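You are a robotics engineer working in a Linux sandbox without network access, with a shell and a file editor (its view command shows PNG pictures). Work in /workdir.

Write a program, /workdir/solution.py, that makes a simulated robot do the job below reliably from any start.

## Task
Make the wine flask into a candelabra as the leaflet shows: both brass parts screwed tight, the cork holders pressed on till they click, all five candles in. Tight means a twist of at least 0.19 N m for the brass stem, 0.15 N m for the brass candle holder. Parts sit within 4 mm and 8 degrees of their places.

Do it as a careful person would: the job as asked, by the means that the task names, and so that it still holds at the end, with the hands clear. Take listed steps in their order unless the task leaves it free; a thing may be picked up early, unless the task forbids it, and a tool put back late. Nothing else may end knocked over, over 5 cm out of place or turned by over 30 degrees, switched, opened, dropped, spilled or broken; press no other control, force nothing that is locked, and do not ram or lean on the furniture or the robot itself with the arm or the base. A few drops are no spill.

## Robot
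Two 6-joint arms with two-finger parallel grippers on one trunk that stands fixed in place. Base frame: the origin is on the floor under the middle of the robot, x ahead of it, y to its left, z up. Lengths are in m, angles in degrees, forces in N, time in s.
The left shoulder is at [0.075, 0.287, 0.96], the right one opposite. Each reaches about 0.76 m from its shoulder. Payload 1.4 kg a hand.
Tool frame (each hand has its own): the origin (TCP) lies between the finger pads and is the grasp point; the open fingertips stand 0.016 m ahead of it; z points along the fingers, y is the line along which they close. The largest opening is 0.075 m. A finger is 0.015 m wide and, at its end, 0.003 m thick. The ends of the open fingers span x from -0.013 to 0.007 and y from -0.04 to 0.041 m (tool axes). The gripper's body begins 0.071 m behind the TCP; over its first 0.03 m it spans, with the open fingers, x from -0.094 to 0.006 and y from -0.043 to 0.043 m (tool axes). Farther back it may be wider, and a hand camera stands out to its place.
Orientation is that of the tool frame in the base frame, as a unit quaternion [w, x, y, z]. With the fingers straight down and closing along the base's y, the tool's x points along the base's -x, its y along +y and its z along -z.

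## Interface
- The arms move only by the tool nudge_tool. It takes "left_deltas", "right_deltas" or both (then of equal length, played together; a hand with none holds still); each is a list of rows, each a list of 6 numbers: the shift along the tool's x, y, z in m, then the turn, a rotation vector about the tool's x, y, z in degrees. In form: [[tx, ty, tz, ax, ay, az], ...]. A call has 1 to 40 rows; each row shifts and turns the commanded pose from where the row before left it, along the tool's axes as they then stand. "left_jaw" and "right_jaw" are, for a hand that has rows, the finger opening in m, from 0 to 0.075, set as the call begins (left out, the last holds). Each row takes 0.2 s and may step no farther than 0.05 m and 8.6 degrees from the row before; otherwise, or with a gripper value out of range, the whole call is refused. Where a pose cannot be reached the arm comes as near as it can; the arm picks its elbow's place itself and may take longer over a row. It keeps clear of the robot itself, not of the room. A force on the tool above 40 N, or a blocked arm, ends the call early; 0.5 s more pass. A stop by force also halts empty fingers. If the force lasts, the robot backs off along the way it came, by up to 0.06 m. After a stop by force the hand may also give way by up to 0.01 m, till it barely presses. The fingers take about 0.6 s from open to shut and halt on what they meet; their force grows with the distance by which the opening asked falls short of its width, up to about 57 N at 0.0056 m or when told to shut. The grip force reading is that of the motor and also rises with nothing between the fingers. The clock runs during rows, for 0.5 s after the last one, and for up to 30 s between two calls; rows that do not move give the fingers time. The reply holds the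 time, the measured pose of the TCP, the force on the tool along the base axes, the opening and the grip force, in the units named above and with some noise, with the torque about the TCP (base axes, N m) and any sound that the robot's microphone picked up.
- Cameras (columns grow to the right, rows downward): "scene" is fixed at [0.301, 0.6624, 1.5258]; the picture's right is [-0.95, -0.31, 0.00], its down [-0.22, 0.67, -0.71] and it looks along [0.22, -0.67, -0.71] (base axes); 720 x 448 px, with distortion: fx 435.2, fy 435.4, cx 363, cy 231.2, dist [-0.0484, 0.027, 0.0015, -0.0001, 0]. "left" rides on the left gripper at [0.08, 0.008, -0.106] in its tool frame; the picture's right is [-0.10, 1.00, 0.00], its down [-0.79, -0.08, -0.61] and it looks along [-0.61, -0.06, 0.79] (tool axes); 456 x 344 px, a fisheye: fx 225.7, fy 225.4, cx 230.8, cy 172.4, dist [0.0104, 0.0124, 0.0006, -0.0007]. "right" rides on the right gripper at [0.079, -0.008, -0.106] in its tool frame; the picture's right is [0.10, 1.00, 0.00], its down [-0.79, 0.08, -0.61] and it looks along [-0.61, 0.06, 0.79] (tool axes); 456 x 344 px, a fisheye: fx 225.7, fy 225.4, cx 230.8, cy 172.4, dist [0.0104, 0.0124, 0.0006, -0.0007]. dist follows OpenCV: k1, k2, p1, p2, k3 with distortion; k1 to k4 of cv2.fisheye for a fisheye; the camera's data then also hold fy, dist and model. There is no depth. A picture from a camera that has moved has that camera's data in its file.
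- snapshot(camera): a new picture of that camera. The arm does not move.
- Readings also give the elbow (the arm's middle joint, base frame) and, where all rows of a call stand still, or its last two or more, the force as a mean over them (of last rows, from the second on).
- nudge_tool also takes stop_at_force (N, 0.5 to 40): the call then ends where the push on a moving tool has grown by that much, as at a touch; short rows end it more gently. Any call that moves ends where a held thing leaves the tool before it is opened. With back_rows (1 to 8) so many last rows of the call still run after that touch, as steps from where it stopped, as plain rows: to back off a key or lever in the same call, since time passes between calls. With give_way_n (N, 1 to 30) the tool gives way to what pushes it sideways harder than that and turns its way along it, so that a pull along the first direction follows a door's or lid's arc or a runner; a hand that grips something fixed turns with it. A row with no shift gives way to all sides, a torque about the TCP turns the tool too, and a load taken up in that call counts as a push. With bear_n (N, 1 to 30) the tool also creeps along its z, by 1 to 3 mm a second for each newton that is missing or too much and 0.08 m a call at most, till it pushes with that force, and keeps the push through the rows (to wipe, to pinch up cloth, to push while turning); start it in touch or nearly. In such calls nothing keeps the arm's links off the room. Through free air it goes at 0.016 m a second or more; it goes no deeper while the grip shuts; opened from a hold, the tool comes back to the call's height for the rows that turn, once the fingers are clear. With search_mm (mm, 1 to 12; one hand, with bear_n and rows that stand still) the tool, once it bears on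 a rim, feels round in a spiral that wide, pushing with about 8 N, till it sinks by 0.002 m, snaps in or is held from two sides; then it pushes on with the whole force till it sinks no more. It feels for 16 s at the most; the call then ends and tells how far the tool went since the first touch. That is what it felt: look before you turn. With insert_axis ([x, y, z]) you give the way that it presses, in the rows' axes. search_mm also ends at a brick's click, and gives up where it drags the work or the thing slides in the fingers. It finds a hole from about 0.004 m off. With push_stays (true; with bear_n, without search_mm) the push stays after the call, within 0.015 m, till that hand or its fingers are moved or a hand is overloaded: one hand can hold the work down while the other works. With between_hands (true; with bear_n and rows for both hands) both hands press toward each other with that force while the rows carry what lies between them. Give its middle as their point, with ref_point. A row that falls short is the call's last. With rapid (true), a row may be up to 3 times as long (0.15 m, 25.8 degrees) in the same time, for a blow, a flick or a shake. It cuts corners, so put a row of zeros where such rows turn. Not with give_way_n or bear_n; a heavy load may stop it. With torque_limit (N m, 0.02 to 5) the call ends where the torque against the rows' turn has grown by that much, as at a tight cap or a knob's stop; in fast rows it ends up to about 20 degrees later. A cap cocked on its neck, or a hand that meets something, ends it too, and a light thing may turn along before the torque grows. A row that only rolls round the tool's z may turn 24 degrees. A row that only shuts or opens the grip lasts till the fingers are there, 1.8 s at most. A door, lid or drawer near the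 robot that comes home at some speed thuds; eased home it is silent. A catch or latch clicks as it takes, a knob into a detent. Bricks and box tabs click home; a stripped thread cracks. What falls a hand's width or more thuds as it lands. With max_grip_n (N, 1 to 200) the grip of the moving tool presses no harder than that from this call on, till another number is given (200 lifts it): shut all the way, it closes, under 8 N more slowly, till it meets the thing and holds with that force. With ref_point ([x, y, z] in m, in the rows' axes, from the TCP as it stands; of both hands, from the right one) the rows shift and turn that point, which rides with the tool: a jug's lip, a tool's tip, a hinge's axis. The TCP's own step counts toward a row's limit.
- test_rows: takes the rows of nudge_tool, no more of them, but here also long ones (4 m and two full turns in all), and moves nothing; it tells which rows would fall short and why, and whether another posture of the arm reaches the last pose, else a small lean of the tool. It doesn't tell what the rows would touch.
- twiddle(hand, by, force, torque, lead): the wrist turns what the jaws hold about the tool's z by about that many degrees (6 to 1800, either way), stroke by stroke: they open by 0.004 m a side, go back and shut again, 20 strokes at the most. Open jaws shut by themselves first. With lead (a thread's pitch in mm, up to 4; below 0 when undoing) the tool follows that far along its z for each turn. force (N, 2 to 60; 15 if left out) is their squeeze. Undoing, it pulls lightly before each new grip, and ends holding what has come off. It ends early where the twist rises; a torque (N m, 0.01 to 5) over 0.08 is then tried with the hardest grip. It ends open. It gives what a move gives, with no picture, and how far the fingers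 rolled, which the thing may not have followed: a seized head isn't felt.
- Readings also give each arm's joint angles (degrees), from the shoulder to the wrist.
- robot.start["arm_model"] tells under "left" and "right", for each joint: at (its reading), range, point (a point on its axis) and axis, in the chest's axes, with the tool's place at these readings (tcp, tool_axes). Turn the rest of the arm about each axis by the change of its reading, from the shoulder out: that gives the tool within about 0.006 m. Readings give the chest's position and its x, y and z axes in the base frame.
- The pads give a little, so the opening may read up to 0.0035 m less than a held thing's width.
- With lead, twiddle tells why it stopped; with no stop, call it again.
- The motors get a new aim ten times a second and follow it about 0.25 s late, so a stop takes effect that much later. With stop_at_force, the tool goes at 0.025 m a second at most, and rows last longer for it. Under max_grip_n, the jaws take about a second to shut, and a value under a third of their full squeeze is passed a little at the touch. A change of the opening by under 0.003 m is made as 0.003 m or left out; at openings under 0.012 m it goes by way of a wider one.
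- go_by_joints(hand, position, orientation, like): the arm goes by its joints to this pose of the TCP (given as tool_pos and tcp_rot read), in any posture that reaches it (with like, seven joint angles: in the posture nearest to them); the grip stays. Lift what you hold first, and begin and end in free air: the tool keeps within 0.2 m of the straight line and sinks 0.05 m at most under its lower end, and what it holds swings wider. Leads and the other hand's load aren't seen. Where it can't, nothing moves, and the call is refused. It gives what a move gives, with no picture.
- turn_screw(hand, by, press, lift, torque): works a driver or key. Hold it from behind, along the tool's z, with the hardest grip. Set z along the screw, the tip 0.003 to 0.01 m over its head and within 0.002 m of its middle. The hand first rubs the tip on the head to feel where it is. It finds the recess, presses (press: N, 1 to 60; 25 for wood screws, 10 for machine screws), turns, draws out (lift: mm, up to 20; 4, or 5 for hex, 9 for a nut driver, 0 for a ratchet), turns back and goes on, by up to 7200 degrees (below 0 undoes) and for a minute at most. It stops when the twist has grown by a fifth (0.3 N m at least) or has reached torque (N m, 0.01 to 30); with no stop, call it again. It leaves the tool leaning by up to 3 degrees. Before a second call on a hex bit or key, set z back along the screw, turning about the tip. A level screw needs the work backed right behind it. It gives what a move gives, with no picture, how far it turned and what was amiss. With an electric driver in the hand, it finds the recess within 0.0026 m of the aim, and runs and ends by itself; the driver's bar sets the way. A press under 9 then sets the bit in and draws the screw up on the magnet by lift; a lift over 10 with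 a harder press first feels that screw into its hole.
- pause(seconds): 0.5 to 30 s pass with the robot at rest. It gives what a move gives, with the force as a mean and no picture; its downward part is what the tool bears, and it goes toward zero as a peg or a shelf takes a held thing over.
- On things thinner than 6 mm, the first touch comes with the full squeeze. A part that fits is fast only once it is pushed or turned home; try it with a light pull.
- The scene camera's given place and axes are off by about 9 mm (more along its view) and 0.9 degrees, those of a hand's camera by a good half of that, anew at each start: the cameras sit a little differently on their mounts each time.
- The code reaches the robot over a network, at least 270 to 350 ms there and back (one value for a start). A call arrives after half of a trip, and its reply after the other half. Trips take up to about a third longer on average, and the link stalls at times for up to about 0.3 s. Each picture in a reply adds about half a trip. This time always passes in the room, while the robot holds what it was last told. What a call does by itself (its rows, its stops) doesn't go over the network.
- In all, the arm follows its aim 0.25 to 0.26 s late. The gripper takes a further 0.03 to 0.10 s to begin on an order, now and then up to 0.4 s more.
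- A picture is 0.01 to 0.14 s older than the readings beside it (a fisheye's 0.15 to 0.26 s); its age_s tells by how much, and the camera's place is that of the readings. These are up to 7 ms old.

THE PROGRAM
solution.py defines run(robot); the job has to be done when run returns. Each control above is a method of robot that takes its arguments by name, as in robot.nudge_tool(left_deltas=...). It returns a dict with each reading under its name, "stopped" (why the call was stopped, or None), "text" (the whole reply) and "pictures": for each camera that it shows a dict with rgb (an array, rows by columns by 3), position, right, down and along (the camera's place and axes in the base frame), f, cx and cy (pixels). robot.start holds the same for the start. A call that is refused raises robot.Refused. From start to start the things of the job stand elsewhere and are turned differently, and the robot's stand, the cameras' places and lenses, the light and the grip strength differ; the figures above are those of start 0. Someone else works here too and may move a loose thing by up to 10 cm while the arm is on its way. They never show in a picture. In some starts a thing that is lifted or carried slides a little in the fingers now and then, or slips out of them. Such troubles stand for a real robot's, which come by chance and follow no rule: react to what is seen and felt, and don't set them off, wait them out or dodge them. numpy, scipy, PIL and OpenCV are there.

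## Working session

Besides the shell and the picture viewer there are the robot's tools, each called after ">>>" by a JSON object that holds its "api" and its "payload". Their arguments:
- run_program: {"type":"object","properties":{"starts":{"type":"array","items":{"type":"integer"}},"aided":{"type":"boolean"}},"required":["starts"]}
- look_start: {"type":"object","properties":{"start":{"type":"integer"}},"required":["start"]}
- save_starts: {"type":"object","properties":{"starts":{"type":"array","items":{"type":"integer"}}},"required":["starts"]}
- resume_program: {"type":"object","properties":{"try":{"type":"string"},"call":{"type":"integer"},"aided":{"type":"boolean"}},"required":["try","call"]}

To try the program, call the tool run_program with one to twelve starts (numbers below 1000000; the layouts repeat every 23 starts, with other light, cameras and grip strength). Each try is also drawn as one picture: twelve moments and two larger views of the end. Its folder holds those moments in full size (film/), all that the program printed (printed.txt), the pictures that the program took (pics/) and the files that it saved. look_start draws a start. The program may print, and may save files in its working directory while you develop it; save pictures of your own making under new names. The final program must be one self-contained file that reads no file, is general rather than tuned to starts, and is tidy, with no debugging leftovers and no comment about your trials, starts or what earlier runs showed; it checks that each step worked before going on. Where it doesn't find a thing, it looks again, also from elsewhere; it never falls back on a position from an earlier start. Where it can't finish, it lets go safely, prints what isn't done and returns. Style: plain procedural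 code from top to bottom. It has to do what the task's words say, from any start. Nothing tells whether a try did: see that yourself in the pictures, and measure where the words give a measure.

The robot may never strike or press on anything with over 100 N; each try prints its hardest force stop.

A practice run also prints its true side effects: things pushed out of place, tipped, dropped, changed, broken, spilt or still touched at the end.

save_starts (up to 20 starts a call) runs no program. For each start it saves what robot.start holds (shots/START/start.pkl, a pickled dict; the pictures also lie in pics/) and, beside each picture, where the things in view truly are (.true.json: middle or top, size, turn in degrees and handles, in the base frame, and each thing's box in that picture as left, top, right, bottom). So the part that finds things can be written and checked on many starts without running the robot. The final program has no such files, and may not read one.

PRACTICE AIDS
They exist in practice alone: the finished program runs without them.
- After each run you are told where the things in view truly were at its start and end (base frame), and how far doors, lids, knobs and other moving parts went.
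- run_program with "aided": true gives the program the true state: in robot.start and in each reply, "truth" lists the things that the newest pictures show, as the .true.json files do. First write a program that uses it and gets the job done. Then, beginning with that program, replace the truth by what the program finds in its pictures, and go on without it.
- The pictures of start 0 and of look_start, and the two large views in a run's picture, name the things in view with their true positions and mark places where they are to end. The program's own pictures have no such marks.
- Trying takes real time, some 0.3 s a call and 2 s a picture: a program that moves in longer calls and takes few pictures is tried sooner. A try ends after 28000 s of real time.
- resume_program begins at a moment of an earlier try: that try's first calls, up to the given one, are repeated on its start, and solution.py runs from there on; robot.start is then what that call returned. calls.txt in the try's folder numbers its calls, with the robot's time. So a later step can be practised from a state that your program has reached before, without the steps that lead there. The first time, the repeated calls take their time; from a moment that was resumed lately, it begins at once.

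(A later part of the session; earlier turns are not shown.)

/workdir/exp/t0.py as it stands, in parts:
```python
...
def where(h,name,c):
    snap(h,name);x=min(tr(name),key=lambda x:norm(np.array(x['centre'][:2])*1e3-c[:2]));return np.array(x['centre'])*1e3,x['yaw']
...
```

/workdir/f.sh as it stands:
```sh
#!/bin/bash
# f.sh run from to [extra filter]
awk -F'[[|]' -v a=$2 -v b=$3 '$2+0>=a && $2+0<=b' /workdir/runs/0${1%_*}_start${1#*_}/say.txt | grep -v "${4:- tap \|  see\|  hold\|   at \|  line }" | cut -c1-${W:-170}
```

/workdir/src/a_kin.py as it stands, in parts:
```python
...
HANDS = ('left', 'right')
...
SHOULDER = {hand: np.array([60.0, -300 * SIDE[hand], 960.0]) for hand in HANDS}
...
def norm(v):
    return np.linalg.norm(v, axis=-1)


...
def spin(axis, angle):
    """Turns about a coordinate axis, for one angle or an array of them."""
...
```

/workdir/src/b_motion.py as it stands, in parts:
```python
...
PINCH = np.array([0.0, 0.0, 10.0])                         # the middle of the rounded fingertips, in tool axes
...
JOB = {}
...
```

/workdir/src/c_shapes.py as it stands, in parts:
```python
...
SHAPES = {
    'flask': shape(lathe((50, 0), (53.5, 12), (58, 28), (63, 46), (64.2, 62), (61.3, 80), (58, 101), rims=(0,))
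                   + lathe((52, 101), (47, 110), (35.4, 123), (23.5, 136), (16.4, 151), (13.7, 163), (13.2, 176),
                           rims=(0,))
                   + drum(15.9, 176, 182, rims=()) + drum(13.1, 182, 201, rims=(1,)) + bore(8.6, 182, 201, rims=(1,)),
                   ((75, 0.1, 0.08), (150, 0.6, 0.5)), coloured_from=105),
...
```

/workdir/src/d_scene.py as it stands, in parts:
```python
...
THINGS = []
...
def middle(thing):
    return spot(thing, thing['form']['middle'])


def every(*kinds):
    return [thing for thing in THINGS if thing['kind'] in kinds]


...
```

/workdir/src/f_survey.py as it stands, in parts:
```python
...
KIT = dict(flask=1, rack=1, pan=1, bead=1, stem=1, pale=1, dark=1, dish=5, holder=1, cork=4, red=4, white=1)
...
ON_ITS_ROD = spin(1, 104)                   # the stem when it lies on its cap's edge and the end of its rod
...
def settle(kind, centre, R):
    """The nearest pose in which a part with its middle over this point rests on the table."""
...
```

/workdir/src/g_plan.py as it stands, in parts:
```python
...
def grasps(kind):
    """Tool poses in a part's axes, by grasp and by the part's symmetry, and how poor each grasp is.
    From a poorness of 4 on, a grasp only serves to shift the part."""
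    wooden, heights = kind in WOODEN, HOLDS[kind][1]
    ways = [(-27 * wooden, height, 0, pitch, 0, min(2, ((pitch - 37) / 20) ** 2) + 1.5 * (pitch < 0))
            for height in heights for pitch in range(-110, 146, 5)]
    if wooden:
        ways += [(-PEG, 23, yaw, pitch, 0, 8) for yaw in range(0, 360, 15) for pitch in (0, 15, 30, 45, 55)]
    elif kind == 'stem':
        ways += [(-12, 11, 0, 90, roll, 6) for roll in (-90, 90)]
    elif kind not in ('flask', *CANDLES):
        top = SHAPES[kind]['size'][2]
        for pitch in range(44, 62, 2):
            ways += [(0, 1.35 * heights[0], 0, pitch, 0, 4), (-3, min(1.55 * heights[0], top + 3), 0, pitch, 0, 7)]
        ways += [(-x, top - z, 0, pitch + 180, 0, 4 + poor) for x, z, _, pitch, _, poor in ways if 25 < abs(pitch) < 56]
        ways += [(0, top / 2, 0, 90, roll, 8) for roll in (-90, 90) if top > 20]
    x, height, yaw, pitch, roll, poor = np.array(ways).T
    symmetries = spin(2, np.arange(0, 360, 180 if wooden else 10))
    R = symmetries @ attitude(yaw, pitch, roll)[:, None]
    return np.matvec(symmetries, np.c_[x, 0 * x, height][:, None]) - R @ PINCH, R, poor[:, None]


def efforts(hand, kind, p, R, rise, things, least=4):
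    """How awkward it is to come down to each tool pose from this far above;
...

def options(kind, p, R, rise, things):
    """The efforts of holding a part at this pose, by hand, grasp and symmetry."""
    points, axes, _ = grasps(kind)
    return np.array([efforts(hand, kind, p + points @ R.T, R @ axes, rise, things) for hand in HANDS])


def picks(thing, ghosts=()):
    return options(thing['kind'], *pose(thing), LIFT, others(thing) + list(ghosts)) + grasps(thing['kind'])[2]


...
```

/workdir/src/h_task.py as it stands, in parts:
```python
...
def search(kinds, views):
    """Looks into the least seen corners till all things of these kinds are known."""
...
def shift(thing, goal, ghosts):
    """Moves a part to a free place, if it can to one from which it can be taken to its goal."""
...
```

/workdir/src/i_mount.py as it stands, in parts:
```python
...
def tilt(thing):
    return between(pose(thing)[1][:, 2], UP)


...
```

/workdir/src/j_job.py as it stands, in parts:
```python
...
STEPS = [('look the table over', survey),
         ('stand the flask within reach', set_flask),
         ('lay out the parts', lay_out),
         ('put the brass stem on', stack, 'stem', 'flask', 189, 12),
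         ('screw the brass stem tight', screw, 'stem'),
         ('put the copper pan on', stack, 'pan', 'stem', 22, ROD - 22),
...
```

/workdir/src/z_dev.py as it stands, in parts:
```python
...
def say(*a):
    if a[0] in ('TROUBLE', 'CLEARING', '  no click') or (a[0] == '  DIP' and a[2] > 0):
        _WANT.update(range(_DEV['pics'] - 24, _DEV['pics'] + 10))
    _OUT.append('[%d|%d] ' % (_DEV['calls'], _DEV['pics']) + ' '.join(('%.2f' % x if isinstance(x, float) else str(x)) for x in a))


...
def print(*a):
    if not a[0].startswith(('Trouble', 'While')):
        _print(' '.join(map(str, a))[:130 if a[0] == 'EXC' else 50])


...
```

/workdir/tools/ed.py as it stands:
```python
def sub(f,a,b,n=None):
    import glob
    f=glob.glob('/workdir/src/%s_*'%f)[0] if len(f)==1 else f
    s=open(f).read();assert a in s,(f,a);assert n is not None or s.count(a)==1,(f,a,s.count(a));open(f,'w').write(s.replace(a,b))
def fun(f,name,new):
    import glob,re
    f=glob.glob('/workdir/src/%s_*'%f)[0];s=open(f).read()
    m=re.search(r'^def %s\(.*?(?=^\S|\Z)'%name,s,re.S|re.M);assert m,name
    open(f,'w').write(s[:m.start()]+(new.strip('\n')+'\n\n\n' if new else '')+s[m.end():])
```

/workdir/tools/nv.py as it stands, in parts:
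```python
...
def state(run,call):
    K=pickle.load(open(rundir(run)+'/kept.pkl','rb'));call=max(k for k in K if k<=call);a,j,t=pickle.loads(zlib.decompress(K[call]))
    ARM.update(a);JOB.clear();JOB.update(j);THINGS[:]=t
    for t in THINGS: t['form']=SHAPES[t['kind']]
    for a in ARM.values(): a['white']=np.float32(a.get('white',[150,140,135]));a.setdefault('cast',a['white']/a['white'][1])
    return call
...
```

```bash
cd /workdir && cat src/b_motion.py; cat > /tmp/reach.py <<'E'
from nv import *
import sys
state('46_215',984)
for sb in (0,3,6):
  JOB['setbacks']=sb
  for kind in ('pan','dish','bead','holder','cork','stem'):
    for name,R in (('up',np.eye(3)),('side',spin(0,90)),('side2',spin(1,90))):
        if name!='up' and kind in('pan','dish'): continue
        if kind=='stem': R={'up':ON_ITS_ROD,'side':spin(2,90)@ON_ITS_ROD,'side2':spin(2,180)@ON_ITS_ROD}[name]
        lo,hi=500,800
        for _ in range(8):
            d=(lo+hi)/2
            p,RR=settle(kind,np.array([60+d,-300,740.]),R)
            t=dict(kind=kind,parent=None,p=p,R=RR,form=SHAPES[kind]);keepT=list(THINGS);THINGS[:]=every('flask')
            ok=np.isfinite(picks(t).min());THINGS[:]=keepT
            lo,hi=(d,hi) if ok else (lo,d)
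        print(sb,kind,name,round(lo),end=' | ')
  print()
E
./py /tmp/reach.py
```

```text
# ---------------------------------------------------------------- the arms

FRICTION = np.array([0.42, 1.35, 0.8, 1.0, 0.75, 0.9])     # how far a moving joint trails its command
BACKLASH = np.array([0.165, 0.03, 0.04, 0.03, 0.03, 0.05])  # how far its reading is ahead of it then
BIAS = np.array([0, -0.2, -0.1, -0.05, 0, 0])              # and how far it trails on average
STIFFNESS = np.radians([80, 80, 80, 10, 10, 10])           # N m for each degree of lag
MIDDLE = np.array([0, 20, 90, 40, 90, 0])
PINCH = np.array([0.0, 0.0, 10.0])                         # the middle of the rounded fingertips, in tool axes
OPEN = 75.0
ARM = {}
JOB = {}


def begin_arms(robot):
    JOB.update(robot=robot, clicks=0)
    for hand in HANDS:
        ARM[hand] = dict(errors=np.zeros(29), friction=FRICTION, bias=BIAS, load=0 * UP, held=None, leaning=False)
    take_readings(robot.start)
    for hand in HANDS:
        ARM[hand]['command'] = ARM[hand]['read']
        anchor(hand)


def anchor(hand):
    """Commands the pose that the arm has. Rows are steps, and without this their errors would add up."""
    arm = ARM[hand]
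    q = np.clip(arm['read'], LIMITS[:, 0] + 1, LIMITS[:, 1] - 1)
    p, R = forward(hand, q)
    with suppress(JOB['robot'].Refused):
        take_readings(JOB['robot'].go_by_joints(
            hand=hand, position=(p / 1000).tolist(), like=np.insert(q, 2, 0).tolist(),
            orientation=Rotation.from_matrix(R).as_quat(scalar_first=True).tolist()))
        arm.update(command=q, bias=BIAS)


def take_readings(reply):
    """Joins the rounded joint angles and tool pose of a reply into finer joint angles."""
    for hand, arm in ARM.items():
        q = np.delete(np.array(reply[hand + '_joint angles'], float), 2)
        p, R = forward(hand, q)
        turned = turn_vector(Rotation.from_quat(reply[hand + '_tcp_rot'], scalar_first=True).as_matrix() @ R.T)
        J = jacobian(hand, q)
        miss = np.r_[np.array(reply[hand + '_tool_pos']) * 1000 - p, turned]
        arm['read'] = q + J.T @ np.linalg.solve(J @ J.T + 1.5 * np.eye(6), miss)
        arm['joints'] = arm.get('joints', q).clip(arm['read'] - BACKLASH, arm['read'] + BACKLASH)
        arm['opening'] = reply[hand + '_opening'] * 1000


def lag(hand):
    return ARM[hand]['command'] - ARM[hand]['read']


def joints(hand):
    """The joint readings without the gears' backlash."""
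    return ARM[hand]['joints']


def joint_errors(hand, q, errors):
    """Offset, sag under weight, scale error and play of each joint."""
    offset, sag, scale = errors[..., :6], errors[..., 6:12], errors[..., 12:18]
    return offset + sag * gravity(hand, q) + scale * (q - MIDDLE) / 100 + errors[..., 23:]


def true_pose(hand, q, errors):
    """Where the tool is, given the errors of the joints and the shift and lean of the arm's base."""
    p, R = forward(hand, q + joint_errors(hand, q, errors))
    lean = spin(0, errors[..., 21]) @ spin(1, errors[..., 22])
    return SHOULDER[hand] + errors[..., 18:21] + np.matvec(lean, p - SHOULDER[hand]), lean @ R


def tool(hand):
    return true_pose(hand, joints(hand), ARM[hand]['errors'])


def aim(hand, p, R):
    """The joint readings that put the tool truly at this pose, and their margin."""
    errors = ARM[hand]['errors']
    lean = spin(0, errors[21]) @ spin(1, errors[22])
    q, margin = inverse(hand, SHOULDER[hand] + (p - SHOULDER[hand] - errors[18:21]) @ lean, lean.T @ R)
    q = q - joint_errors(hand, q - errors[:6], errors)
    return q, np.minimum(margin, leeway(q))


def bearing(hand, q):
    """The lag at which the joints rest free of friction: it bears the hand's load and the motors' own bias."""
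    return ARM[hand]['bias'] + ARM[hand]['load'] @ np.degrees(jacobian(hand, q, PINCH)[:3]) / 1000 / STIFFNESS


def play(hand, commands, still=1, **options):
    """Sends joint commands as rows of nudge_tool, and counts the clicks that are heard."""
    arm = ARM[hand]
    path = [arm['command']]
    for q in commands:
        q = np.clip(q, LIMITS[:, 0] + 0.2, LIMITS[:, 1] - 0.2)
        p, R = forward(hand, np.linspace(path[-1], q, 9))
        count = 8 * max(norm(np.diff(p, axis=0)).max() / 45, norm(turn_vector(R[:-1].mT @ R[1:])).max() / 8)
        path += list(np.linspace(path[-1], q, int(count) + 2)[1:])
    path, rest = np.split(np.array(path + [path[-1]] * still), [41])
    p, R = forward(hand, path)
    rows = np.c_[np.vecmat(np.diff(p, axis=0), R[:-1]) / 1000, turn_vector(R[:-1].mT @ R[1:])]
    reply = JOB['robot'].nudge_tool(**{hand + '_deltas': rows.round(9).tolist()}, **options)
    take_readings(reply)
    leaning = bool(re.search(hand + r' [\w ]*leant', reply['text']))
    bumped = leaning and not arm['leaning']
    arm.update(moved=True, leaning=leaning, command=path[-1])
    JOB['clicks'] += bool(re.search('heard.*(snap|click)', reply['text']))
    short = max(map(float, re.findall(r'short by ([\d.]+) m', reply['text'])), default=0)
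    for halted in HANDS if reply['stopped'] else [hand] * ('short' in reply['text']):
        ARM[halted]['command'] = ARM[halted]['read']
        anchor(halted)
    if reply['stopped'] or short > 0.012 or bumped:
        raise RuntimeError('the %s arm was stopped: %s' % (hand, reply['stopped'] or 'something is in its way'))
    if len(rest):
        play(hand, rest, still=0)


def grip(hand, opening, force=200):
    play(hand, [], still=2, max_grip_n=force, **{hand + '_jaw': float(min(opening, OPEN)) / 1000})


def learn_friction(hand, way, excess):
    """Takes note that joints which went this way trailed their commands by that much more than expected."""
    arm = ARM[hand]
    arm['bias'] = (arm['bias'] + 0.4 * excess * way).clip(-2, 2)
    arm['friction'] = (arm['friction'] + 0.15 * excess * abs(way)).clip(0.7 * FRICTION, 1.4 * FRICTION)


def follow(hand, path, touching=False, **options):
    """Leads the joints along a path, each command ahead of it by the joint's friction."""
    arm, last = ARM[hand], joints(hand)
    lead = arm['command'] - last - bearing(hand, last)
    run, commands = np.zeros(6), []
    for q in path:
        way = np.sign(q - last) * (abs(q - last) > 0.04)
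        lead = np.where(way, way * (arm['friction'] + BACKLASH), lead)
        run = np.where(way * run < 0, 0, run) + (q - last) * abs(way)
        for passed in ([q] if commands else [last, q]):
            commands.append(passed + lead + bearing(hand, passed))
        last = np.where(way, q, last)
    play(hand, commands, **options)
    if not touching:
        way = np.sign(run) * (abs(run) > 0.5)
        learn_friction(hand, way, way * (last - joints(hand)).clip(-1, 1))


def glide(hand, p, R, step=8.0, **options):
    """Moves the tool along a straight line, slower toward its end."""
    p0, R0 = tool(hand)
    swing = turn_vector(R @ R0.T)
    count = int(1.4 * max(norm(p - p0), 4 * norm(swing)) / step) + 2
    shares = 1 - np.linspace(1, 0, count + 1)[1:] ** 1.5
    follow(hand, [aim(hand, p0 + s * (p - p0), turn(s * swing) @ R0)[0] for s in shares], **options)


def relax(hand):
    play(hand, [ARM[hand]['read'] + bearing(hand, joints(hand))])


def tap(hand, step):
    """Turns wrist joints by about a small step with a short pulse; a steady push would make them stick and jump."""
    q, way = joints(hand), np.sign(step)
    rest = ARM[hand]['read'] + bearing(hand, q)
    play(hand, [rest + way * (ARM[hand]['friction'] + 2.2 * np.sqrt(abs(step))), rest + step / 2], still=0)
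    ARM[hand]['bias'] = ARM[hand]['bias'] - (joints(hand) - q) * [1, 1, 1, 0, 0, 0]
    learn_friction(hand, way, np.sqrt(abs(step)) - np.sqrt((way * (joints(hand) - q)).clip(0)))


def trim(hand, point, target, tolerance, way=UP):
    """Taps the wrist joints till a point of the tool lies on the line that runs this way through the target."""
    flatten = np.c_[np.eye(2), -way[:2] / way[2]]
    unhindered = {key: ARM[hand][key] for key in ('bias', 'friction')}
    for _ in range(14 if tolerance < 1 else 6):
        p, R = tool(hand)
        miss = flatten @ (target - p - R @ point)
        if norm(miss) < tolerance:
            return
        J = flatten @ jacobian(hand, joints(hand), point)[:3, 3:5]
        step = np.linalg.solve(J, miss).clip(-1.2, 1.2)
        tap(hand, np.r_[0, 0, 0, step * (abs(step) * norm(J.T) > 0.6 * tolerance), 0])
        say('    tap', miss.round(1))
    if norm(miss) > 1:
        ARM[hand].update(unhindered)
        relax(hand)


def dip(hand, point, drop):
    """Lowers a point of the tool by the shoulder alone, so that no other joint's friction jerks it aside.
    Where it falls short, it pushes a few newtons harder. Tells whether it got there."""
    q, shoulder = joints(hand), np.eye(6)[1] * np.sign(drop)
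    goal = q + shoulder * abs(drop / jacobian(hand, q, point)[2, 1])
    follow(hand, np.linspace(q, goal, int(abs(drop) / 1.5) + 2)[1:], touching=True)
    for _ in range(4):
        short = (goal - joints(hand)) @ shoulder
        if short < 0.25 or lag(hand)[1] > FRICTION[1] + 0.6:
            break
        play(hand, [ARM[hand]['command'] + shoulder * min(short, 0.4)])
    return short < 0.25


def centre_on(hand, target, tolerance):
    """Takes the fingertips the last few millimetres to a point."""
    for _ in range(3):
        trim(hand, PINCH, target, tolerance)
        drop = spot(hand, PINCH)[2] - target[2]
        if abs(drop) < 1.5 * tolerance:
            return
        dip(hand, PINCH, drop)


def wiggle(hand):
    """Circles the wrist's commands just past its friction, which frees a part that has caught on an edge."""
    rest = ARM[hand]['command'].copy()
    rest[3:5] = (ARM[hand]['read'] + bearing(hand, joints(hand)))[3:5]
    circle = level(np.arange(0, 721, 60))[:, :2] * np.r_[np.linspace(1, 2, 12), 0][:, None]
    play(hand, rest + FRICTION * np.pad(circle, ((0, 0), (3, 1))))


0 pan up 702 | 0 dish up 703 | 0 bead up 716 | 0 bead side 692 | 0 bead side2 693 | 0 holder up 721 | 0 holder side 692 | 0 holder side2 695 | 0 cork up 721 | 0 cork side 692 | 0 cork side2 695 | 0 stem up 688 | 0 stem side 700 | 0 stem side2 677 | 
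3 pan up 702 | 3 dish up 703 | 3 bead up 716 | 3 bead side 692 | 3 bead side2 693 | 3 holder up 721 | 3 holder side 692 | 3 holder side2 695 | 3 cork up 721 | 3 cork side 692 | 3 cork side2 695 | 3 stem up 688 | 3 stem side 700 | 3 stem side2 677 | 
6 pan up 702 | 6 dish up 703 | 6 bead up 716 | 6 bead side 692 | 6 bead side2 693 | 6 holder up 721 | 6 holder side 692 | 6 holder side2 695 | 6 cork up 721 | 6 cork side 692 | 6 cork side2 695 | 6 stem up 688 | 6 stem side 700 | 6 stem side2 677 | 
```

```bash
cd /workdir && cat b.sh; ls -t exp | head -5; cat exp/$(ls -t exp | head -1); W=200 ./f.sh 46_212 150 300 "tap\|see " | head -70
```

```text
#!/bin/bash
# development build; optional arguments: folder:call ... to resume from
cd /workdir; cat src/[a-y]_*.py $EXTRA src/z_dev.py > solution.py
if [ -n "$1" ]; then python3 - "$@" <<'P' >> solution.py
import sys
print('_RESUME =',[(a.split(':')[0],*map(int,a.split(':')[1:])) for a in sys.argv[1:]])
P
fi
[ -n "$LIMIT" ] && echo "_LIMIT = $LIMIT" >> solution.py
python3 -B -c "import solution"
drift.py
p1.py
v1.py
u1.py
t8.py


def run(robot):
    begin_arms(robot); begin_scene(robot.start['pictures']); JOB['steps'] = []
    h = 'left'
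    def go(q, hand=h):
        a = ARM[hand]['command']
        play(hand, np.linspace(a, q, int(abs(q - a).max() / 5) + 3)[1:], still=2)
    A = np.array([10, 25, 36, 75, 100, 40.]); B = np.array([-40, 5, 36, 30, 60, -40.]); C = np.array([-20, 0, 75, 60, 90, 0.])
    go(C, 'right')
    def bias(q):
        out = []
        for s in (1, -1):
            go(q + 4 * s); play(h, np.linspace(q + 4 * s, q, 6)[1:], still=3); out.append(lag(h))
        return np.mean(out, 0).round(2)
    def measure(tag):
        say(tag, bias(A), bias(B))
    measure('start  ')
    go(A); anchor(h); measure('anchorA')
    go(B); anchor(h); measure('anchorB')
    go(C); anchor(h); measure('anchorC')
    for _ in range(10):
        go(C + DICE.uniform(-1, 1, 6) * [25, 12, 12, 25, 50, 80])
    measure('random ')
    for k in range(6):
        grip(h, 40 * (k % 2), 40)
    measure('grips  ')
    for _ in range(4):
        go(C + DICE.uniform(-1, 1, 6) * [25, 12, 12, 25, 50, 80], 'right'); anchor('right')
    measure('other  ')
    go(C)
    for _ in range(25):
        tap(h, np.r_[0, 0, 0, DICE.uniform(-.3, .3, 2), 0])
    measure('taps   ')
    go(C)
    for _ in range(6):
        p, R = tool(h); glide(h, p + DICE.uniform(-12, 12, 3), R, step=3); dip(h, PINCH, 5); wiggle(h)
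    measure('glides ')
    go(C); anchor(h); measure('anchorC')
[150|40]   at 20 [-1.9  0.9 19. ] moved [ 0. -0. -0.]
[152|41]   at 0.30 [-1.7 -2.9 -0.2] moved [-0. -0. -0.]
[155|41]   got 42.40 [ 0.2 -0.5  1. ]
[157|42]   hold r 0.61 3 False [ 4.8  0.2 18.6] [-0.57 -0.   -0.82]
[157|42] put dish [ 575. -225.  740.]
[160|43]   hold r 0.59 3 False [ 4.6  0.1 19. ] [-0.57 -0.   -0.82]
[162|44]   hold r 0.52 2 False [ 4.5  0.1 19.2] [-0.57 -0.   -0.82]
[167|45] fetch flask right [ 416. -155.  841.] pitch 25.00
[171|46]   at 50 [ 2.1  1.2 53.6] moved [-0. -0.  0.]
[173|47]   at 20 [ 1.2 -0.6 20.2] moved [0. 0. 0.]
[175|48]   at 0.30 [ 0.9 -0.4 -1.4] moved [0.1 0.  0. ]
[176|48]   got 32.10 [ 0.7 -0.  -1.9]
[178|49]   hold r 0.73 1 False [ 69.2   0.  160.5] [-0.41 -0.   -0.91]
[178|49] put flask [400. -30. 740.]
[180|50]   hold r 0.70 1 False [ 68.3   0.1 160.9] [-0.41 -0.   -0.91]
[182|51]   hold r 0.70 0 False [ 67.9   0.2 161. ] [-0.4  -0.   -0.92]
[190|52] STEP lay out the parts
[190|52] STEP put the brass stem on
[190|52] shift stem 40.44 40
[190|52] fetch stem left [228. 245. 758.] pitch 32.00
[196|53]   at 50 [-0.8 -1.3 49.5] moved [0.2 0.  0. ]
[198|54]   at 20 [-2.3  1.6 18.7] moved [ 0.1 -0.1  0. ]
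[200|55]   at 0.30 [-0.4  0.3  0.9] moved [ 0. -0.  0.]
[201|55]   got 34.70 [-0.2 -0.1  0.2]
[203|56]   hold l 0.56 8 False [-9.3  0.  14. ] [ 0.9  -0.02 -0.43]
[203|56] put stem [631. 323. 763.]
[206|57]   hold l 0.66 5 False [-9.4 -0.2 13.9] [ 0.9  -0.   -0.43]
[208|58]   hold l 0.64 1 False [-9.4 -0.3 13.8] [ 0.91  0.   -0.42]
[213|59] TROUBLE the brass stem is not where it was put 
[220|59]   watch left 4.56 185.00 True
[224|60]   watch right 3.84 208.00 True
[228|61] bring stem 12.72
[228|61] fetch stem left [592. 332. 753.] pitch 49.00
[232|62]   at 50 [-1.9  2.6 49.4] moved [0.6 0.1 0. ]
[234|63]   at 20 [ 1.4  3.1 24.5] moved [-0.3 -0.1  0. ]
[236|64]   at 0.30 [ 4.1  6.9 15.7] moved [-0.1 -0.   0. ]
[261|64]   got 0.00 [12.5  2.  21.8]
[264|64] TROUBLE the brass stem was not caught 
[271|64]   watch right 4.38 188.00 True
[275|65]   watch right 3.85 181.00 True
[279|66] search ['stem'] [605. 350. 740.]
[279|66]   watch left 3.40 194.00 True
[283|67] bring stem 10.97
[283|67] fetch stem left [598. 335. 758.] pitch 45.00
[287|68]   at 50 [ 1.4 -0.7 50.3] moved [0.3 0.3 0. ]
[289|69]   at 20 [ 4.1  2.3 26.3] moved [-0.1 -0.1  0. ]
[291|70]   at 0.30 [ 1.4 -0.1  3.8] moved [-0.1  0.   0. ]
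[295|70]   got 34.20 [-1.1 -0.4  1.1]
[297|71]   hold l 0.65 2 False [-6.6 -0.2 18.9] [ 0.71  0.01 -0.71]
[300|71]   watch right 5.39 237.00 True
```

```bash
cd /workdir && cat > /tmp/e.py <<'E'
from ed import *
sub('g',"""        for pitch in range(44, 62, 2):
            ways += [(0, 1.35 * heights[0], 0, pitch, 0, 4), (-3, min(1.55 * heights[0], top + 3), 0, pitch, 0, 7)]
        ways += [(-x, top - z, 0, pitch + 180, 0, 4 + poor) for x, z, _, pitch, _, poor in ways if 25 < abs(pitch) < 56]
""","""        high = min(1.55 * heights[0], top + 3)
        for pitch in range(44, 62, 2):
            ways += [(0, 1.35 * heights[0], 0, pitch, 0, 4), (-3, high, 0, pitch, 0, 7)]
        ways += [(-x, top - z, 0, pitch + 180, 0, 4 + poor) for x, z, _, pitch, _, poor in ways if 25 < abs(pitch) < 56]
        ways += [(-8, high, 0, pitch, 0, 12) for pitch in range(50, 62)]
""")
sub('g','''def options(kind, p, R, rise, things):
    """The efforts of holding a part at this pose, by hand, grasp and symmetry."""
    points, axes, _ = grasps(kind)
    return np.array([efforts(hand, kind, p + points @ R.T, R @ axes, rise, things) for hand in HANDS])
''','''def options(kind, p, R, rise, things):
    """The efforts of holding a part at this pose, by hand, grasp and symmetry. After setbacks, narrower gaps do."""
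    points, axes, _ = grasps(kind)
    least = min(4, 5 - JOB['setbacks'])
    return np.array([efforts(hand, kind, p + points @ R.T, R @ axes, rise, things, least) for hand in HANDS])
''')
E
./py /tmp/e.py; ./py /tmp/reach.py; grep -n "setbacks" src/*.py
```

```text
0 pan up 711 | 0 dish up 711 | 0 bead up 720 | 0 bead side 692 | 0 bead side2 693 | 0 holder up 726 | 0 holder side 692 | 0 holder side2 695 | 0 cork up 726 | 0 cork side 692 | 0 cork side2 695 | 0 stem up 688 | 0 stem side 700 | 0 stem side2 677 | 
3 pan up 714 | 3 dish up 712 | 3 bead up 721 | 3 bead side 693 | 3 bead side2 695 | 3 holder up 731 | 3 holder side 693 | 3 holder side2 696 | 3 cork up 731 | 3 cork side 693 | 3 cork side2 696 | 3 stem up 689 | 3 stem side 702 | 3 stem side2 677 | 
6 pan up 719 | 6 dish up 716 | 6 bead up 725 | 6 bead side 693 | 6 bead side2 712 | 6 holder up 733 | 6 holder side 693 | 6 holder side2 713 | 6 cork up 733 | 6 cork side 693 | 6 cork side2 697 | 6 stem up 689 | 6 stem side 703 | 6 stem side2 678 | 
src/g_plan.py:216:    """The efforts of holding a part at this pose, by hand, grasp and symmetry. After setbacks, narrower gaps do."""
src/g_plan.py:218:    least = min(4, 5 - JOB['setbacks'])
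src/g_plan.py:227:    """The cost, the hand and the grasp that suit two sets of options best. After setbacks, chance has a say."""
src/g_plan.py:229:    total += JOB['setbacks'] * (0.3 * DICE.random(total.shape) + DICE.uniform(-0.7, 0.7, (2, 1, 1)))
src/j_job.py:100:        JOB['setbacks'] = count
```

```bash
cd /workdir && cat > exp/far.py <<'E'


def far_test(kind):
    global picks
    search([kind], 3)
    thing = max([t for t in every(kind)], key=lambda t: min(norm((middle(t) - s)[:2]) for s in SHOULDER.values()) - 999 * np.isinf(np.where(grasps(kind)[2] == 12, picks(t), np.inf).min()))
    real = picks
    only = np.array([abs(p[0] + (R @ PINCH)[0] + 8) < 1e-6 for p, R in zip(grasps(kind)[0][:, 0], grasps(kind)[1][:, 0])])[:, None]
    picks = lambda t, ghosts=(): np.where(only, real(t, ghosts), np.inf)
    try:
        shift(thing, np.zeros((1, 1, 1)), [])
    finally:
        picks = real
    say('RESULT', kind, middle(thing).round(), tilt(thing).round())


STEPS[1:] = [('look', search, KIT, 4)] + [('far', far_test, k) for k in ('cork', 'cork', 'pan', 'dish', 'holder', 'bead')]
E
EXTRA=exp/far.py LIMIT=2000 ./b.sh
```

```text
(no output)
```

>>> {"api": "run_program", "payload": {"starts": [215,209,213], "aided": true}}

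```text
start 215: the program ran to its end; ended at 1138 s after 418 calls; force stops 0; side effects: none; picture: runs/047_start215/film.png
truly, at the start (base frame, m): copper drip pan middle [0.637, 0.025, 0.745], turned 1.0 degrees; wooden bead middle [0.306, 0.152, 0.752], turned 98.0 degrees; dark arm middle [0.42, 0.469, 0.753], turned -6.0 degrees; pale arm middle [0.557, 0.321, 0.753], turned -21.0 degrees; tin drip dish middle [0.402, 0.084, 0.744], turned 89.0 degrees; red candle middle [0.552, -0.302, 0.787], turned -130.0 degrees; tin drip dish middle [0.378, 0.216, 0.744], turned -8.0 degrees; red candle middle [0.529, -0.33, 0.787], turned -130.0 degrees; tin drip dish middle [0.371, 0.402, 0.744], turned -113.0 degrees; red candle middle [0.506, -0.357, 0.787], turned -130.0 degrees; tin drip dish middle [0.517, 0.195, 0.744], turned -81.0 degrees; red candle middle [0.483, -0.385, 0.787], turned -130.0 degrees; tin drip dish middle [0.377, 0.291, 0.744], turned -54.0 degrees; white candle middle [0.46, -0.412, 0.787], turned -130.0 degrees; brass stem middle [0.396, -0.02, 0.758], turned -48.0 degrees; brass candle holder middle [0.479, -0.164, 0.754], turned -65.0 degrees
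truly, at the end (base frame, m): copper drip pan middle [0.598, 0.397, 0.745], turned 80.0 degrees; wooden bead middle [0.306, 0.152, 0.752], turned 98.0 degrees; dark arm middle [0.42, 0.469, 0.753], turned -6.0 degrees; pale arm middle [0.544, 0.259, 0.753], turned -20.0 degrees; tin drip dish middle [0.402, 0.084, 0.744], turned 89.0 degrees; red candle middle [0.552, -0.302, 0.787], turned -130.0 degrees; tin drip dish middle [0.378, 0.216, 0.744], turned -8.0 degrees; red candle middle [0.529, -0.33, 0.787], turned -130.0 degrees; tin drip dish middle [0.371, 0.402, 0.744], turned -113.0 degrees; red candle middle [0.506, -0.357, 0.787], turned -130.0 degrees; tin drip dish middle [0.49, 0.168, 0.744], turned -94.0 degrees; red candle middle [0.483, -0.385, 0.787], turned -130.0 degrees; tin drip dish middle [0.377, 0.291, 0.744], turned -54.0 degrees; white candle middle [0.46, -0.412, 0.787], turned -130.0 degrees; brass stem middle [0.396, -0.02, 0.758], turned -48.0 degrees; brass candle holder middle [0.518, -0.146, 0.753], turned -122.0 degrees
Not done: far
calls 418 steps left 2

start 209: the program ran to its end; ended at 779 s after 328 calls; force stops 0; side effects: none; picture: runs/047_start209/film.png
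truly, at the start (base frame, m): copper drip pan middle [0.475, 0.193, 0.745], turned 46.0 degrees; wooden bead middle [0.379, 0.327, 0.752], turned -3.0 degrees; dark arm middle [0.615, 0.25, 0.753], turned 87.0 degrees; pale arm middle [0.55, 0.266, 0.753], turned -93.0 degrees; tin drip dish middle [0.616, -0.011, 0.744], turned -179.0 degrees; red candle middle [0.592, -0.226, 0.787], turned -108.0 degrees; tin drip dish middle [0.384, -0.004, 0.744], turned -141.0 degrees; red candle middle [0.581, -0.26, 0.787], turned -108.0 degrees; tin drip dish middle [0.365, 0.403, 0.744], turned 138.0 degrees; red candle middle [0.569, -0.294, 0.787], turned -108.0 degrees; tin drip dish middle [0.552, 0.409, 0.744], turned 108.0 degrees; red candle middle [0.558, -0.328, 0.787], turned -108.0 degrees; tin drip dish middle [0.483, 0.089, 0.744], turned -40.0 degrees; white candle middle [0.546, -0.362, 0.787], turned -108.0 degrees; brass stem middle [0.455, 0.344, 0.758], turned 83.0 degrees; cork candle holder middle [0.486, -0.432, 0.754], turned 129.0 degrees
truly, at the end (base frame, m): copper drip pan middle [0.378, 0.126, 0.745], turned 30.0 degrees; wooden bead middle [0.377, 0.265, 0.752], turned -52.0 degrees; dark arm middle [0.615, 0.25, 0.753], turned 87.0 degrees; pale arm middle [0.55, 0.266, 0.753], turned -93.0 degrees; tin drip dish middle [0.445, 0.202, 0.744], turned -124.0 degrees; red candle middle [0.592, -0.226, 0.787], turned -108.0 degrees; tin drip dish middle [0.384, -0.004, 0.744], turned -141.0 degrees; red candle middle [0.581, -0.26, 0.787], turned -108.0 degrees; tin drip dish middle [0.365, 0.403, 0.744], turned 138.0 degrees; red candle middle [0.569, -0.294, 0.787], turned -108.0 degrees; tin drip dish middle [0.625, 0.428, 0.744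], turned 131.0 degrees; red candle middle [0.558, -0.328, 0.787], turned -108.0 degrees; tin drip dish middle [0.483, 0.089, 0.744], turned -40.0 degrees; white candle middle [0.546, -0.362, 0.787], turned -108.0 degrees; brass stem middle [0.455, 0.344, 0.758], turned 83.0 degrees; brass candle holder middle [0.502, -0.451, 0.754], turned -95.0 degrees
The candelabra is complete.
calls 328 steps left 0

start 213: the program ran to its end; ended at 1003 s after 376 calls; force stops 0; side effects: none; picture: runs/047_start213/film.png
truly, at the start (base frame, m): copper drip pan middle [0.672, -0.015, 0.745], turned -143.0 degrees; wooden bead middle [0.617, 0.164, 0.752], turned 39.0 degrees; dark arm middle [0.672, 0.178, 0.753], turned 85.0 degrees; pale arm middle [0.538, 0.084, 0.753], turned -74.0 degrees; tin drip dish middle [0.354, 0.014, 0.744], turned -45.0 degrees; red candle middle [0.583, -0.329, 0.787], turned -120.0 degrees; tin drip dish middle [0.4, 0.138, 0.744], turned -43.0 degrees; red candle middle [0.566, -0.36, 0.787], turned -120.0 degrees; tin drip dish middle [0.341, 0.329, 0.744], turned 105.0 degrees; red candle middle [0.548, -0.391, 0.787], turned -120.0 degrees; tin drip dish middle [0.445, 0.013, 0.744], turned 130.0 degrees; red candle middle [0.53, -0.422, 0.787], turned -120.0 degrees; tin drip dish middle [0.431, 0.249, 0.744], turned -73.0 degrees; white candle middle [0.512, -0.454, 0.787], turned -120.0 degrees; brass stem middle [0.398, -0.099, 0.758], turned 52.0 degrees; brass candle holder middle [0.634, -0.571, 0.754], turned -69.0 degrees
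truly, at the end (base frame, m): copper drip pan middle [0.572, 0.286, 0.745], turned -139.0 degrees; wooden bead middle [0.617, 0.164, 0.752], turned 39.0 degrees; dark arm middle [0.672, 0.178, 0.753], turned 85.0 degrees; pale arm middle [0.538, 0.084, 0.753], turned -74.0 degrees; tin drip dish middle [0.354, 0.014, 0.744], turned -45.0 degrees; red candle middle [0.583, -0.329, 0.787], turned -120.0 degrees; tin drip dish middle [0.4, 0.138, 0.744], turned -43.0 degrees; red candle middle [0.566, -0.36, 0.787], turned -120.0 degrees; tin drip dish middle [0.341, 0.329, 0.744], turned 105.0 degrees; red candle middle [0.548, -0.391, 0.787], turned -120.0 degrees; tin drip dish middle [0.489, -0.041, 0.744], turned 100.0 degrees; red candle middle [0.53, -0.422, 0.787], turned -120.0 degrees; tin drip dish middle [0.431, 0.249, 0.744], turned -73.0 degrees; white candle middle [0.512, -0.454, 0.787], turned -120.0 degrees; brass stem middle [0.398, -0.099, 0.758], turned 52.0 degrees; brass candle holder middle [0.634, -0.571, 0.754], turned -69.0 degrees
Not done: far
calls 376 steps left 3
```

```bash
cd /workdir && for s in 215 209 213; do echo == $s; grep -v "tap\|watch\|  at [25]0\|STEP" runs/047_start$s/say.txt | cut -c1-130 | head -70; done
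```

```text
== 215
[50|10] search ['cork'] [ 550. -375.  740.]
[54|11] search ['cork'] [585.   0. 740.]
[58|12] search ['cork'] [655. 450. 740.]
[62|13] search ['cork'] [ 755. -185.  740.]
[62|13] search ['cork'] [ 720. -285.  740.]
[66|14] shift cork 32.50 40
[66|14] fetch cork right [ 773. -183.  754.] pitch 58.00
[74|17]   at 0.30 [-0.8 -0.1  4.7] moved [ 0.6  0.1 -0. ]
[81|17]   got 0.00 [0.3 0.1 2.7]
[84|17] TROUBLE the cork holder was not caught 
[98|19] search ['cork'] [ 745. -255.  740.]
[98|19] search ['cork'] [ 745. -140.  740.]
[98|19] search ['cork'] [ 660. -275.  740.]
[102|20] shift cork 19.40 12
[102|20] fetch cork right [ 692. -118.  754.] pitch 50.00
[110|23]   at 0.30 [ 1.6 -0.2  3.5] moved [0.1 0.  0. ]
[114|23]   got 21.10 [-0.   0.2  0.2]
[116|24]   hold r 0.86 3 False [14.7  1.1 31.9] [-0.78 -0.03 -0.62]
[116|24] put cork [ 570. -440.  740.]
[119|25]   hold r 0.81 0 False [14.7  1.1 32. ] [-0.78 -0.03 -0.62]
[121|26]   hold r 0.85 0 False [14.7  1.1 32. ] [-0.78 -0.03 -0.62]
[126|27] RESULT cork [ 571. -440.  754.] 0.00
[126|27] search ['cork'] [ 705. -105.  740.]
[126|27] search ['cork'] [745. -25. 740.]
[126|27] search ['cork'] [ 700. -110.  740.]
[130|28] shift cork 16.37 12
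[130|28] fetch cork right [ 599. -195.  754.] pitch 50.00
[138|31]   at 0.30 [-0.1  0.5  0.5] moved [-0. -0. -0.]
[139|31]   got 21.10 [0.  0.6 0.6]
[141|32]   hold r 0.75 1 False [15.6 -0.3 32.6] [-0.78  0.01 -0.62]
[141|32] put cork [ 560. -215.  740.]
[144|33]   hold r 0.75 0 False [15.6 -0.3 32.5] [-0.78  0.01 -0.62]
[146|34]   hold r 0.81 0 False [15.6 -0.4 32.4] [-0.79  0.01 -0.62]
[151|35] RESULT cork [ 560. -214.  754.] 0.00
[151|35] TROUBLE the copper pan cannot be got at 
[165|37] TROUBLE the copper pan cannot be got at 
[177|39] shift pan 23.90 12
[177|39] fetch pan left [632.  24. 745.] pitch 53.00
[185|42]   at 0.30 [ 1.7 -0.1  4.1] moved [ 0.  0. -0.]
[190|42]   got 55.10 [0.7 0.2 1. ]
[192|43]   hold l 0.47 1 False [ 6.2 -0.2 24.9] [-0.8  0.  -0.6]
[192|43] put pan [590. 400. 740.]
[195|44]   hold l 0.45 1 False [ 6.2 -0.3 25. ] [-0.8  0.  -0.6]
[197|45]   hold l 0.52 3 False [ 6.  -0.3 25. ] [-0.8  -0.   -0.61]
[202|46] RESULT pan [591. 400. 745.] 0.00
[202|46] shift dish 19.26 12
[202|46] fetch dish left [510. 195. 744.] pitch 50.00
[210|49]   at 0.30 [-0.2 -0.1  1.3] moved [ 0.1 -0.  -0. ]
[211|49]   got 0.00 [ 1.4 -0.8  1.4]
[214|49] TROUBLE the drip dish was not caught 
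[228|51] shift dish 18.72 12
[228|51] fetch dish left [535. 203. 745.] pitch 51.00
[236|54]   at 0.30 [0.4 0.5 0.9] moved [-0. -0. -0.]
[237|54]   got 41.30 [1.  1.3 0.8]
[239|55]   hold l 0.46 6 False [ 4.9  0.2 22.3] [-0.81 -0.01 -0.59]
[239|55] put dish [480. 170. 740.]
[242|56]   hold l 0.38 6 False [ 4.9  0.2 22.3] [-0.81 -0.01 -0.59]
[244|57]   hold l 0.51 6 False [ 5.   0.3 22.4] [-0.82 -0.01 -0.57]
[249|58] RESULT dish [481. 169. 744.] 0.00
[249|58] shift holder 17.20 12
[249|58] fetch holder right [ 472. -166.  754.] pitch 50.00
[259|61]   at 0.30 [-2.5 -0.9 -1.6] moved [-0.  0. -0.]
[261|61]   got 0.00 [0.4 0.  1.1]
[264|61] TROUBLE the brass holder was not caught 
[278|63] search ['holder'] [ 410. -140.  740.]
[282|64] search ['holder'] [ 340. -190.  740.]
[286|65] search ['holder'] [410. -35. 740.]
[290|66] TROUBLE max() iterable argument is empty Traceback (most recent call last):
  File "solution.py", line 2093, in attempt
    action(*arguments)
== 209
[50|10] search ['cork'] [ 620. -310.  740.]
[54|11] shift cork 22.07 12
[54|11] fetch cork right [ 772. -326.  754.] pitch 58.00
[62|14]   at 0.30 [1.2 0.1 4.2] moved [ 0.5  0.1 -0. ]
[66|14]   got 21.00 [-1.2  0.3 -1.6]
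[68|15]   hold r 0.81 0 False [16.1 -0.2 30.9] [-0.85  0.   -0.53]
[68|15] put cork [ 495. -220.  740.]
[71|16]   hold r 0.70 1 False [16.  -0.2 31.1] [-0.85  0.   -0.53]
[73|17]   hold r 0.72 1 False [15.8 -0.1 31.3] [-0.84  0.   -0.54]
[78|18] RESULT cork [ 496. -220.  754.] 0.00
[78|18] shift cork 17.09 12
[78|18] fetch cork right [ 492. -430.  754.] pitch 50.00
[86|21]   at 0.30 [-1.  -0.2 -0.5] moved [0.1 0.3 0. ]
[87|21]   got 21.10 [-0.6 -0.7 -0.6]
[89|22]   hold r 0.76 1 False [15.   0.2 32. ] [-0.79 -0.   -0.61]
[89|22] put cork [ 470. -305.  740.]
[92|23]   hold r 0.67 1 False [15.   0.3 31.9] [-0.79 -0.01 -0.61]
[94|24]   hold r 0.57 2 False [15.   0.3 31.8] [-0.79 -0.01 -0.61]
[99|25] RESULT cork [ 471. -305.  754.] 0.00
[99|25] shift pan 20.56 12
[99|25] fetch pan left [473. 197. 745.] pitch 50.00
[109|28]   at 0.30 [ 0.7 -0.7  0.3] moved [0.1 0.  0. ]
[110|28]   got 55.00 [ 3.2 -0.8  1.9]
[112|29]   hold l 0.53 1 False [ 9.   0.1 23.4] [-0.78  0.   -0.62]
[112|29] put pan [380. 130. 740.]
[115|30]   hold l 0.60 2 False [ 8.9  0.  23.7] [-0.78 -0.   -0.62]
[117|31]   hold l 0.54 3 False [ 8.6 -0.  23.9] [-0.78 -0.   -0.62]
[122|32] RESULT pan [378. 130. 745.] 0.00
[122|32] shift dish 24.52 12
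[122|32] fetch dish left [552. 415. 745.] pitch 50.00
[130|35]   at 0.30 [-0.7 -0.2  0.6] moved [0.1 0.  0. ]
[131|35]   got 0.00 [0.7 0.3 0.8]
[134|35] TROUBLE the drip dish was not caught 
[148|37] search ['dish'] [550. 420. 740.]
[152|38] shift dish 21.03 12
[152|38] fetch dish left [579. 407. 744.] pitch 51.00
[160|41]   at 0.30 [ 1.7 -0.2  3. ] moved [0. 0. 0.]
[163|41] TEXT ['stopped in row 2 (left hand): the held thing left the tool; the commanded pose is now the measured one']
[165|41] TROUBLE the left arm was stopped: stopped in row 2 (left hand): the held thing left the tool; the commanded pose is now t
[180|43] shift dish 20.75 22
[180|43] fetch dish left [580. 407. 745.] pitch 50.00
[190|47]   at 0.30 [-0.  -0.3  2.2] moved [ 0.9  0.7 -0. ]
[193|47]   got 0.00 [ 1.3 -0.   0.9]
[196|47] TROUBLE the drip dish was not caught 
[210|49] search ['dish'] [585. 435. 740.]
[214|50] shift dish 21.74 12
[214|50] fetch dish left [604. 438. 744.] pitch 50.00
[222|53]   at 0.30 [0.4 1.2 2.9] moved [0.1 0.1 0. ]
[225|53]   got 0.00 [-0.5 -0.2 -0.5]
[228|53] TROUBLE the drip dish was not caught 
[242|55] search ['dish'] [595. 440. 740.]
[246|56] shift dish 20.78 22
[246|56] fetch dish left [617.  -6. 745.] pitch 53.00
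[254|59]   at 0.30 [ 3.7 -0.7  5.2] moved [-0.  0.  0.]
[259|59]   got 41.40 [-0.4  0.9 -1.8]
[261|60]   hold l 0.56 2 False [ 2.4 -0.1 23.5] [-0.79 -0.01 -0.61]
[261|60] put dish [445. 205. 740.]
[264|61]   hold l 0.53 2 False [ 2.3 -0.1 23.7] [-0.79 -0.02 -0.61]
[266|62]   hold l 0.60 5 False [ 1.9 -0.2 23.9] [-0.79 -0.01 -0.62]
[271|63] RESULT dish [445. 205. 744.] 0.00
[271|63] shift holder 18.70 12
[271|63] fetch holder right [ 655. -133.  754.] pitch 50.00
[281|66]   at 0.30 [-0.4  1.3  3.5] moved [0. 0. 0.]
[285|66]   got 24.90 [0.  0.1 0.6]
[287|67]   hold r 0.68 1 False [15.9  0.1 32.4] [-0.79  0.01 -0.61]
[287|67] put holder [ 505. -450.  740.]
[290|68]   hold r 0.63 5 False [16.3 -0.  32.4] [-0.8   0.01 -0.6 ]
[292|69]   hold r 0.66 2 False [16.6 -0.  32.4] [-0.8   0.01 -0.6 ]
[297|70] RESULT holder [ 504. -449.  754.] 0.00
[297|70] shift bead 20.20 12
== 213
[50|10] shift cork 18.61 12
[50|10] fetch cork right [ 683. -282.  754.] pitch 50.00
[58|13]   at 0.30 [0.8 0.5 5.4] moved [ 0.  -0.2  0. ]
[63|13]   got 0.00 [-0.4  0.3 -0. ]
[66|13] TROUBLE the cork holder was not caught 
[80|15] search ['cork'] [ 680. -285.  740.]
[84|16] search ['cork'] [ 605. -385.  740.]
[88|17] search ['cork'] [ 605. -280.  740.]
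[92|18] shift cork 18.58 12
[92|18] fetch cork right [ 624. -259.  754.] pitch 50.00
[100|21]   at 0.30 [1.7 0.2 2.2] moved [-0.1  0.  -0. ]
[103|21]   got 21.10 [ 0.  -0.1 -0.4]
[105|22]   hold r 0.71 2 False [14.9  0.3 31.5] [-0.8 -0.  -0.6]
[105|22] put cork [ 395. -470.  740.]
[108|23]   hold r 0.66 1 False [14.9  0.1 31.5] [-0.8   0.   -0.61]
[110|24]   hold r 0.76 2 False [14.9  0.1 31.3] [-0.8  0.  -0.6]
[115|25] RESULT cork [ 395. -471.  754.] 0.00
[115|25] search ['cork'] [ 560. -455.  740.]
[119|26] search ['cork'] [ 630. -255.  740.]
[123|27] search ['cork'] [ 500. -210.  740.]
[127|28] shift cork 17.21 12
[127|28] fetch cork right [ 517. -248.  754.] pitch 50.00
[135|31]   at 0.30 [-3.2 -0.9  1.2] moved [4.4 1.9 0. ]
[139|31]   got 21.10 [ 0.1 -0.3  0.4]
[141|32]   hold r 0.71 0 False [16.5  0.4 33. ] [-0.78 -0.01 -0.62]
[141|32] put cork [ 580. -215.  740.]
[144|33]   hold r 0.68 0 False [16.5  0.4 33. ] [-0.78 -0.01 -0.62]
[146|34]   hold r 0.71 0 False [16.5  0.4 33. ] [-0.78 -0.01 -0.62]
[151|35] RESULT cork [ 578. -216.  754.] 0.00
[151|35] shift pan 20.67 12
[151|35] fetch pan left [668. -17. 745.] pitch 52.00
[161|38]   at 0.30 [ 1.4 -0.3  4.1] moved [-0. -0.  0.]
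[166|38]   got 55.10 [ 0.6  0.  -0.7]
[168|39]   hold l 0.42 12 False [ 4.9 -0.1 22.8] [-0.81 -0.   -0.58]
[168|39] put pan [565. 285. 740.]
[171|40]   hold l 0.44 3 False [ 4.6 -0.1 23.1] [-0.81 -0.   -0.59]
[173|41]   hold l 0.56 10 False [ 4.4 -0.1 23.2] [-0.81  0.   -0.58]
[178|42] RESULT pan [566. 286. 745.] 0.00
[178|42] shift dish 20.67 12
[178|42] fetch dish left [439.  12. 744.] pitch 50.00
[186|45]   at 0.30 [-2.3  0.9 -1.1] moved [ 0.  -0.1  0. ]
[189|45]   got 0.00 [-0.3 -0.3 -1.4]
[192|45] TROUBLE the drip dish was not caught 
[206|47] search ['dish'] [460.   5. 740.]
[210|48] shift dish 21.46 12
[210|48] fetch dish left [454. -11. 744.] pitch 50.00
[218|51]   at 0.30 [-0.5 -0.7  0. ] moved [ 0.  0. -0.]
[219|51]   got 0.00 [ 3.1 -3.1  2.8]
[222|51] TROUBLE the drip dish was not caught 
[236|53] shift dish 20.15 12
[236|53] fetch dish left [468. -27. 744.] pitch 50.00
[244|56]   at 0.30 [-1.2 -0.3  0.4] moved [-0.  0.  0.]
[246|56]   got 0.00 [1.6 0.2 5. ]
[249|56] TROUBLE the drip dish was not caught 
[263|58] search ['dish'] [490. -10. 740.]
[267|59] search ['dish'] [395. -80. 740.]
[272|60] shift dish 23.07 12
[272|60] fetch dish right [479. -36. 744.] pitch 50.00
[279|62] TROUBLE the drip dish is not where it was 
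[294|64] search ['dish'] [490.  -5. 740.]
[298|65] search ['dish'] [ 410. -125.  740.]
[302|66] search ['dish'] [585.  70. 740.]
[306|67] shift dish 18.74 12
[306|67] fetch dish left [481. -34. 745.] pitch 50.00
[310|68] TROUBLE the drip dish is not where it was 
[324|70] search ['dish'] [400. -65. 740.]
[328|71] shift dish 15.51 12
[328|71] fetch dish left [480. -36. 744.] pitch 50.00
[332|72] TROUBLE the drip dish is not where it was 
[347|74] search ['dish'] [485. -10. 740.]
```

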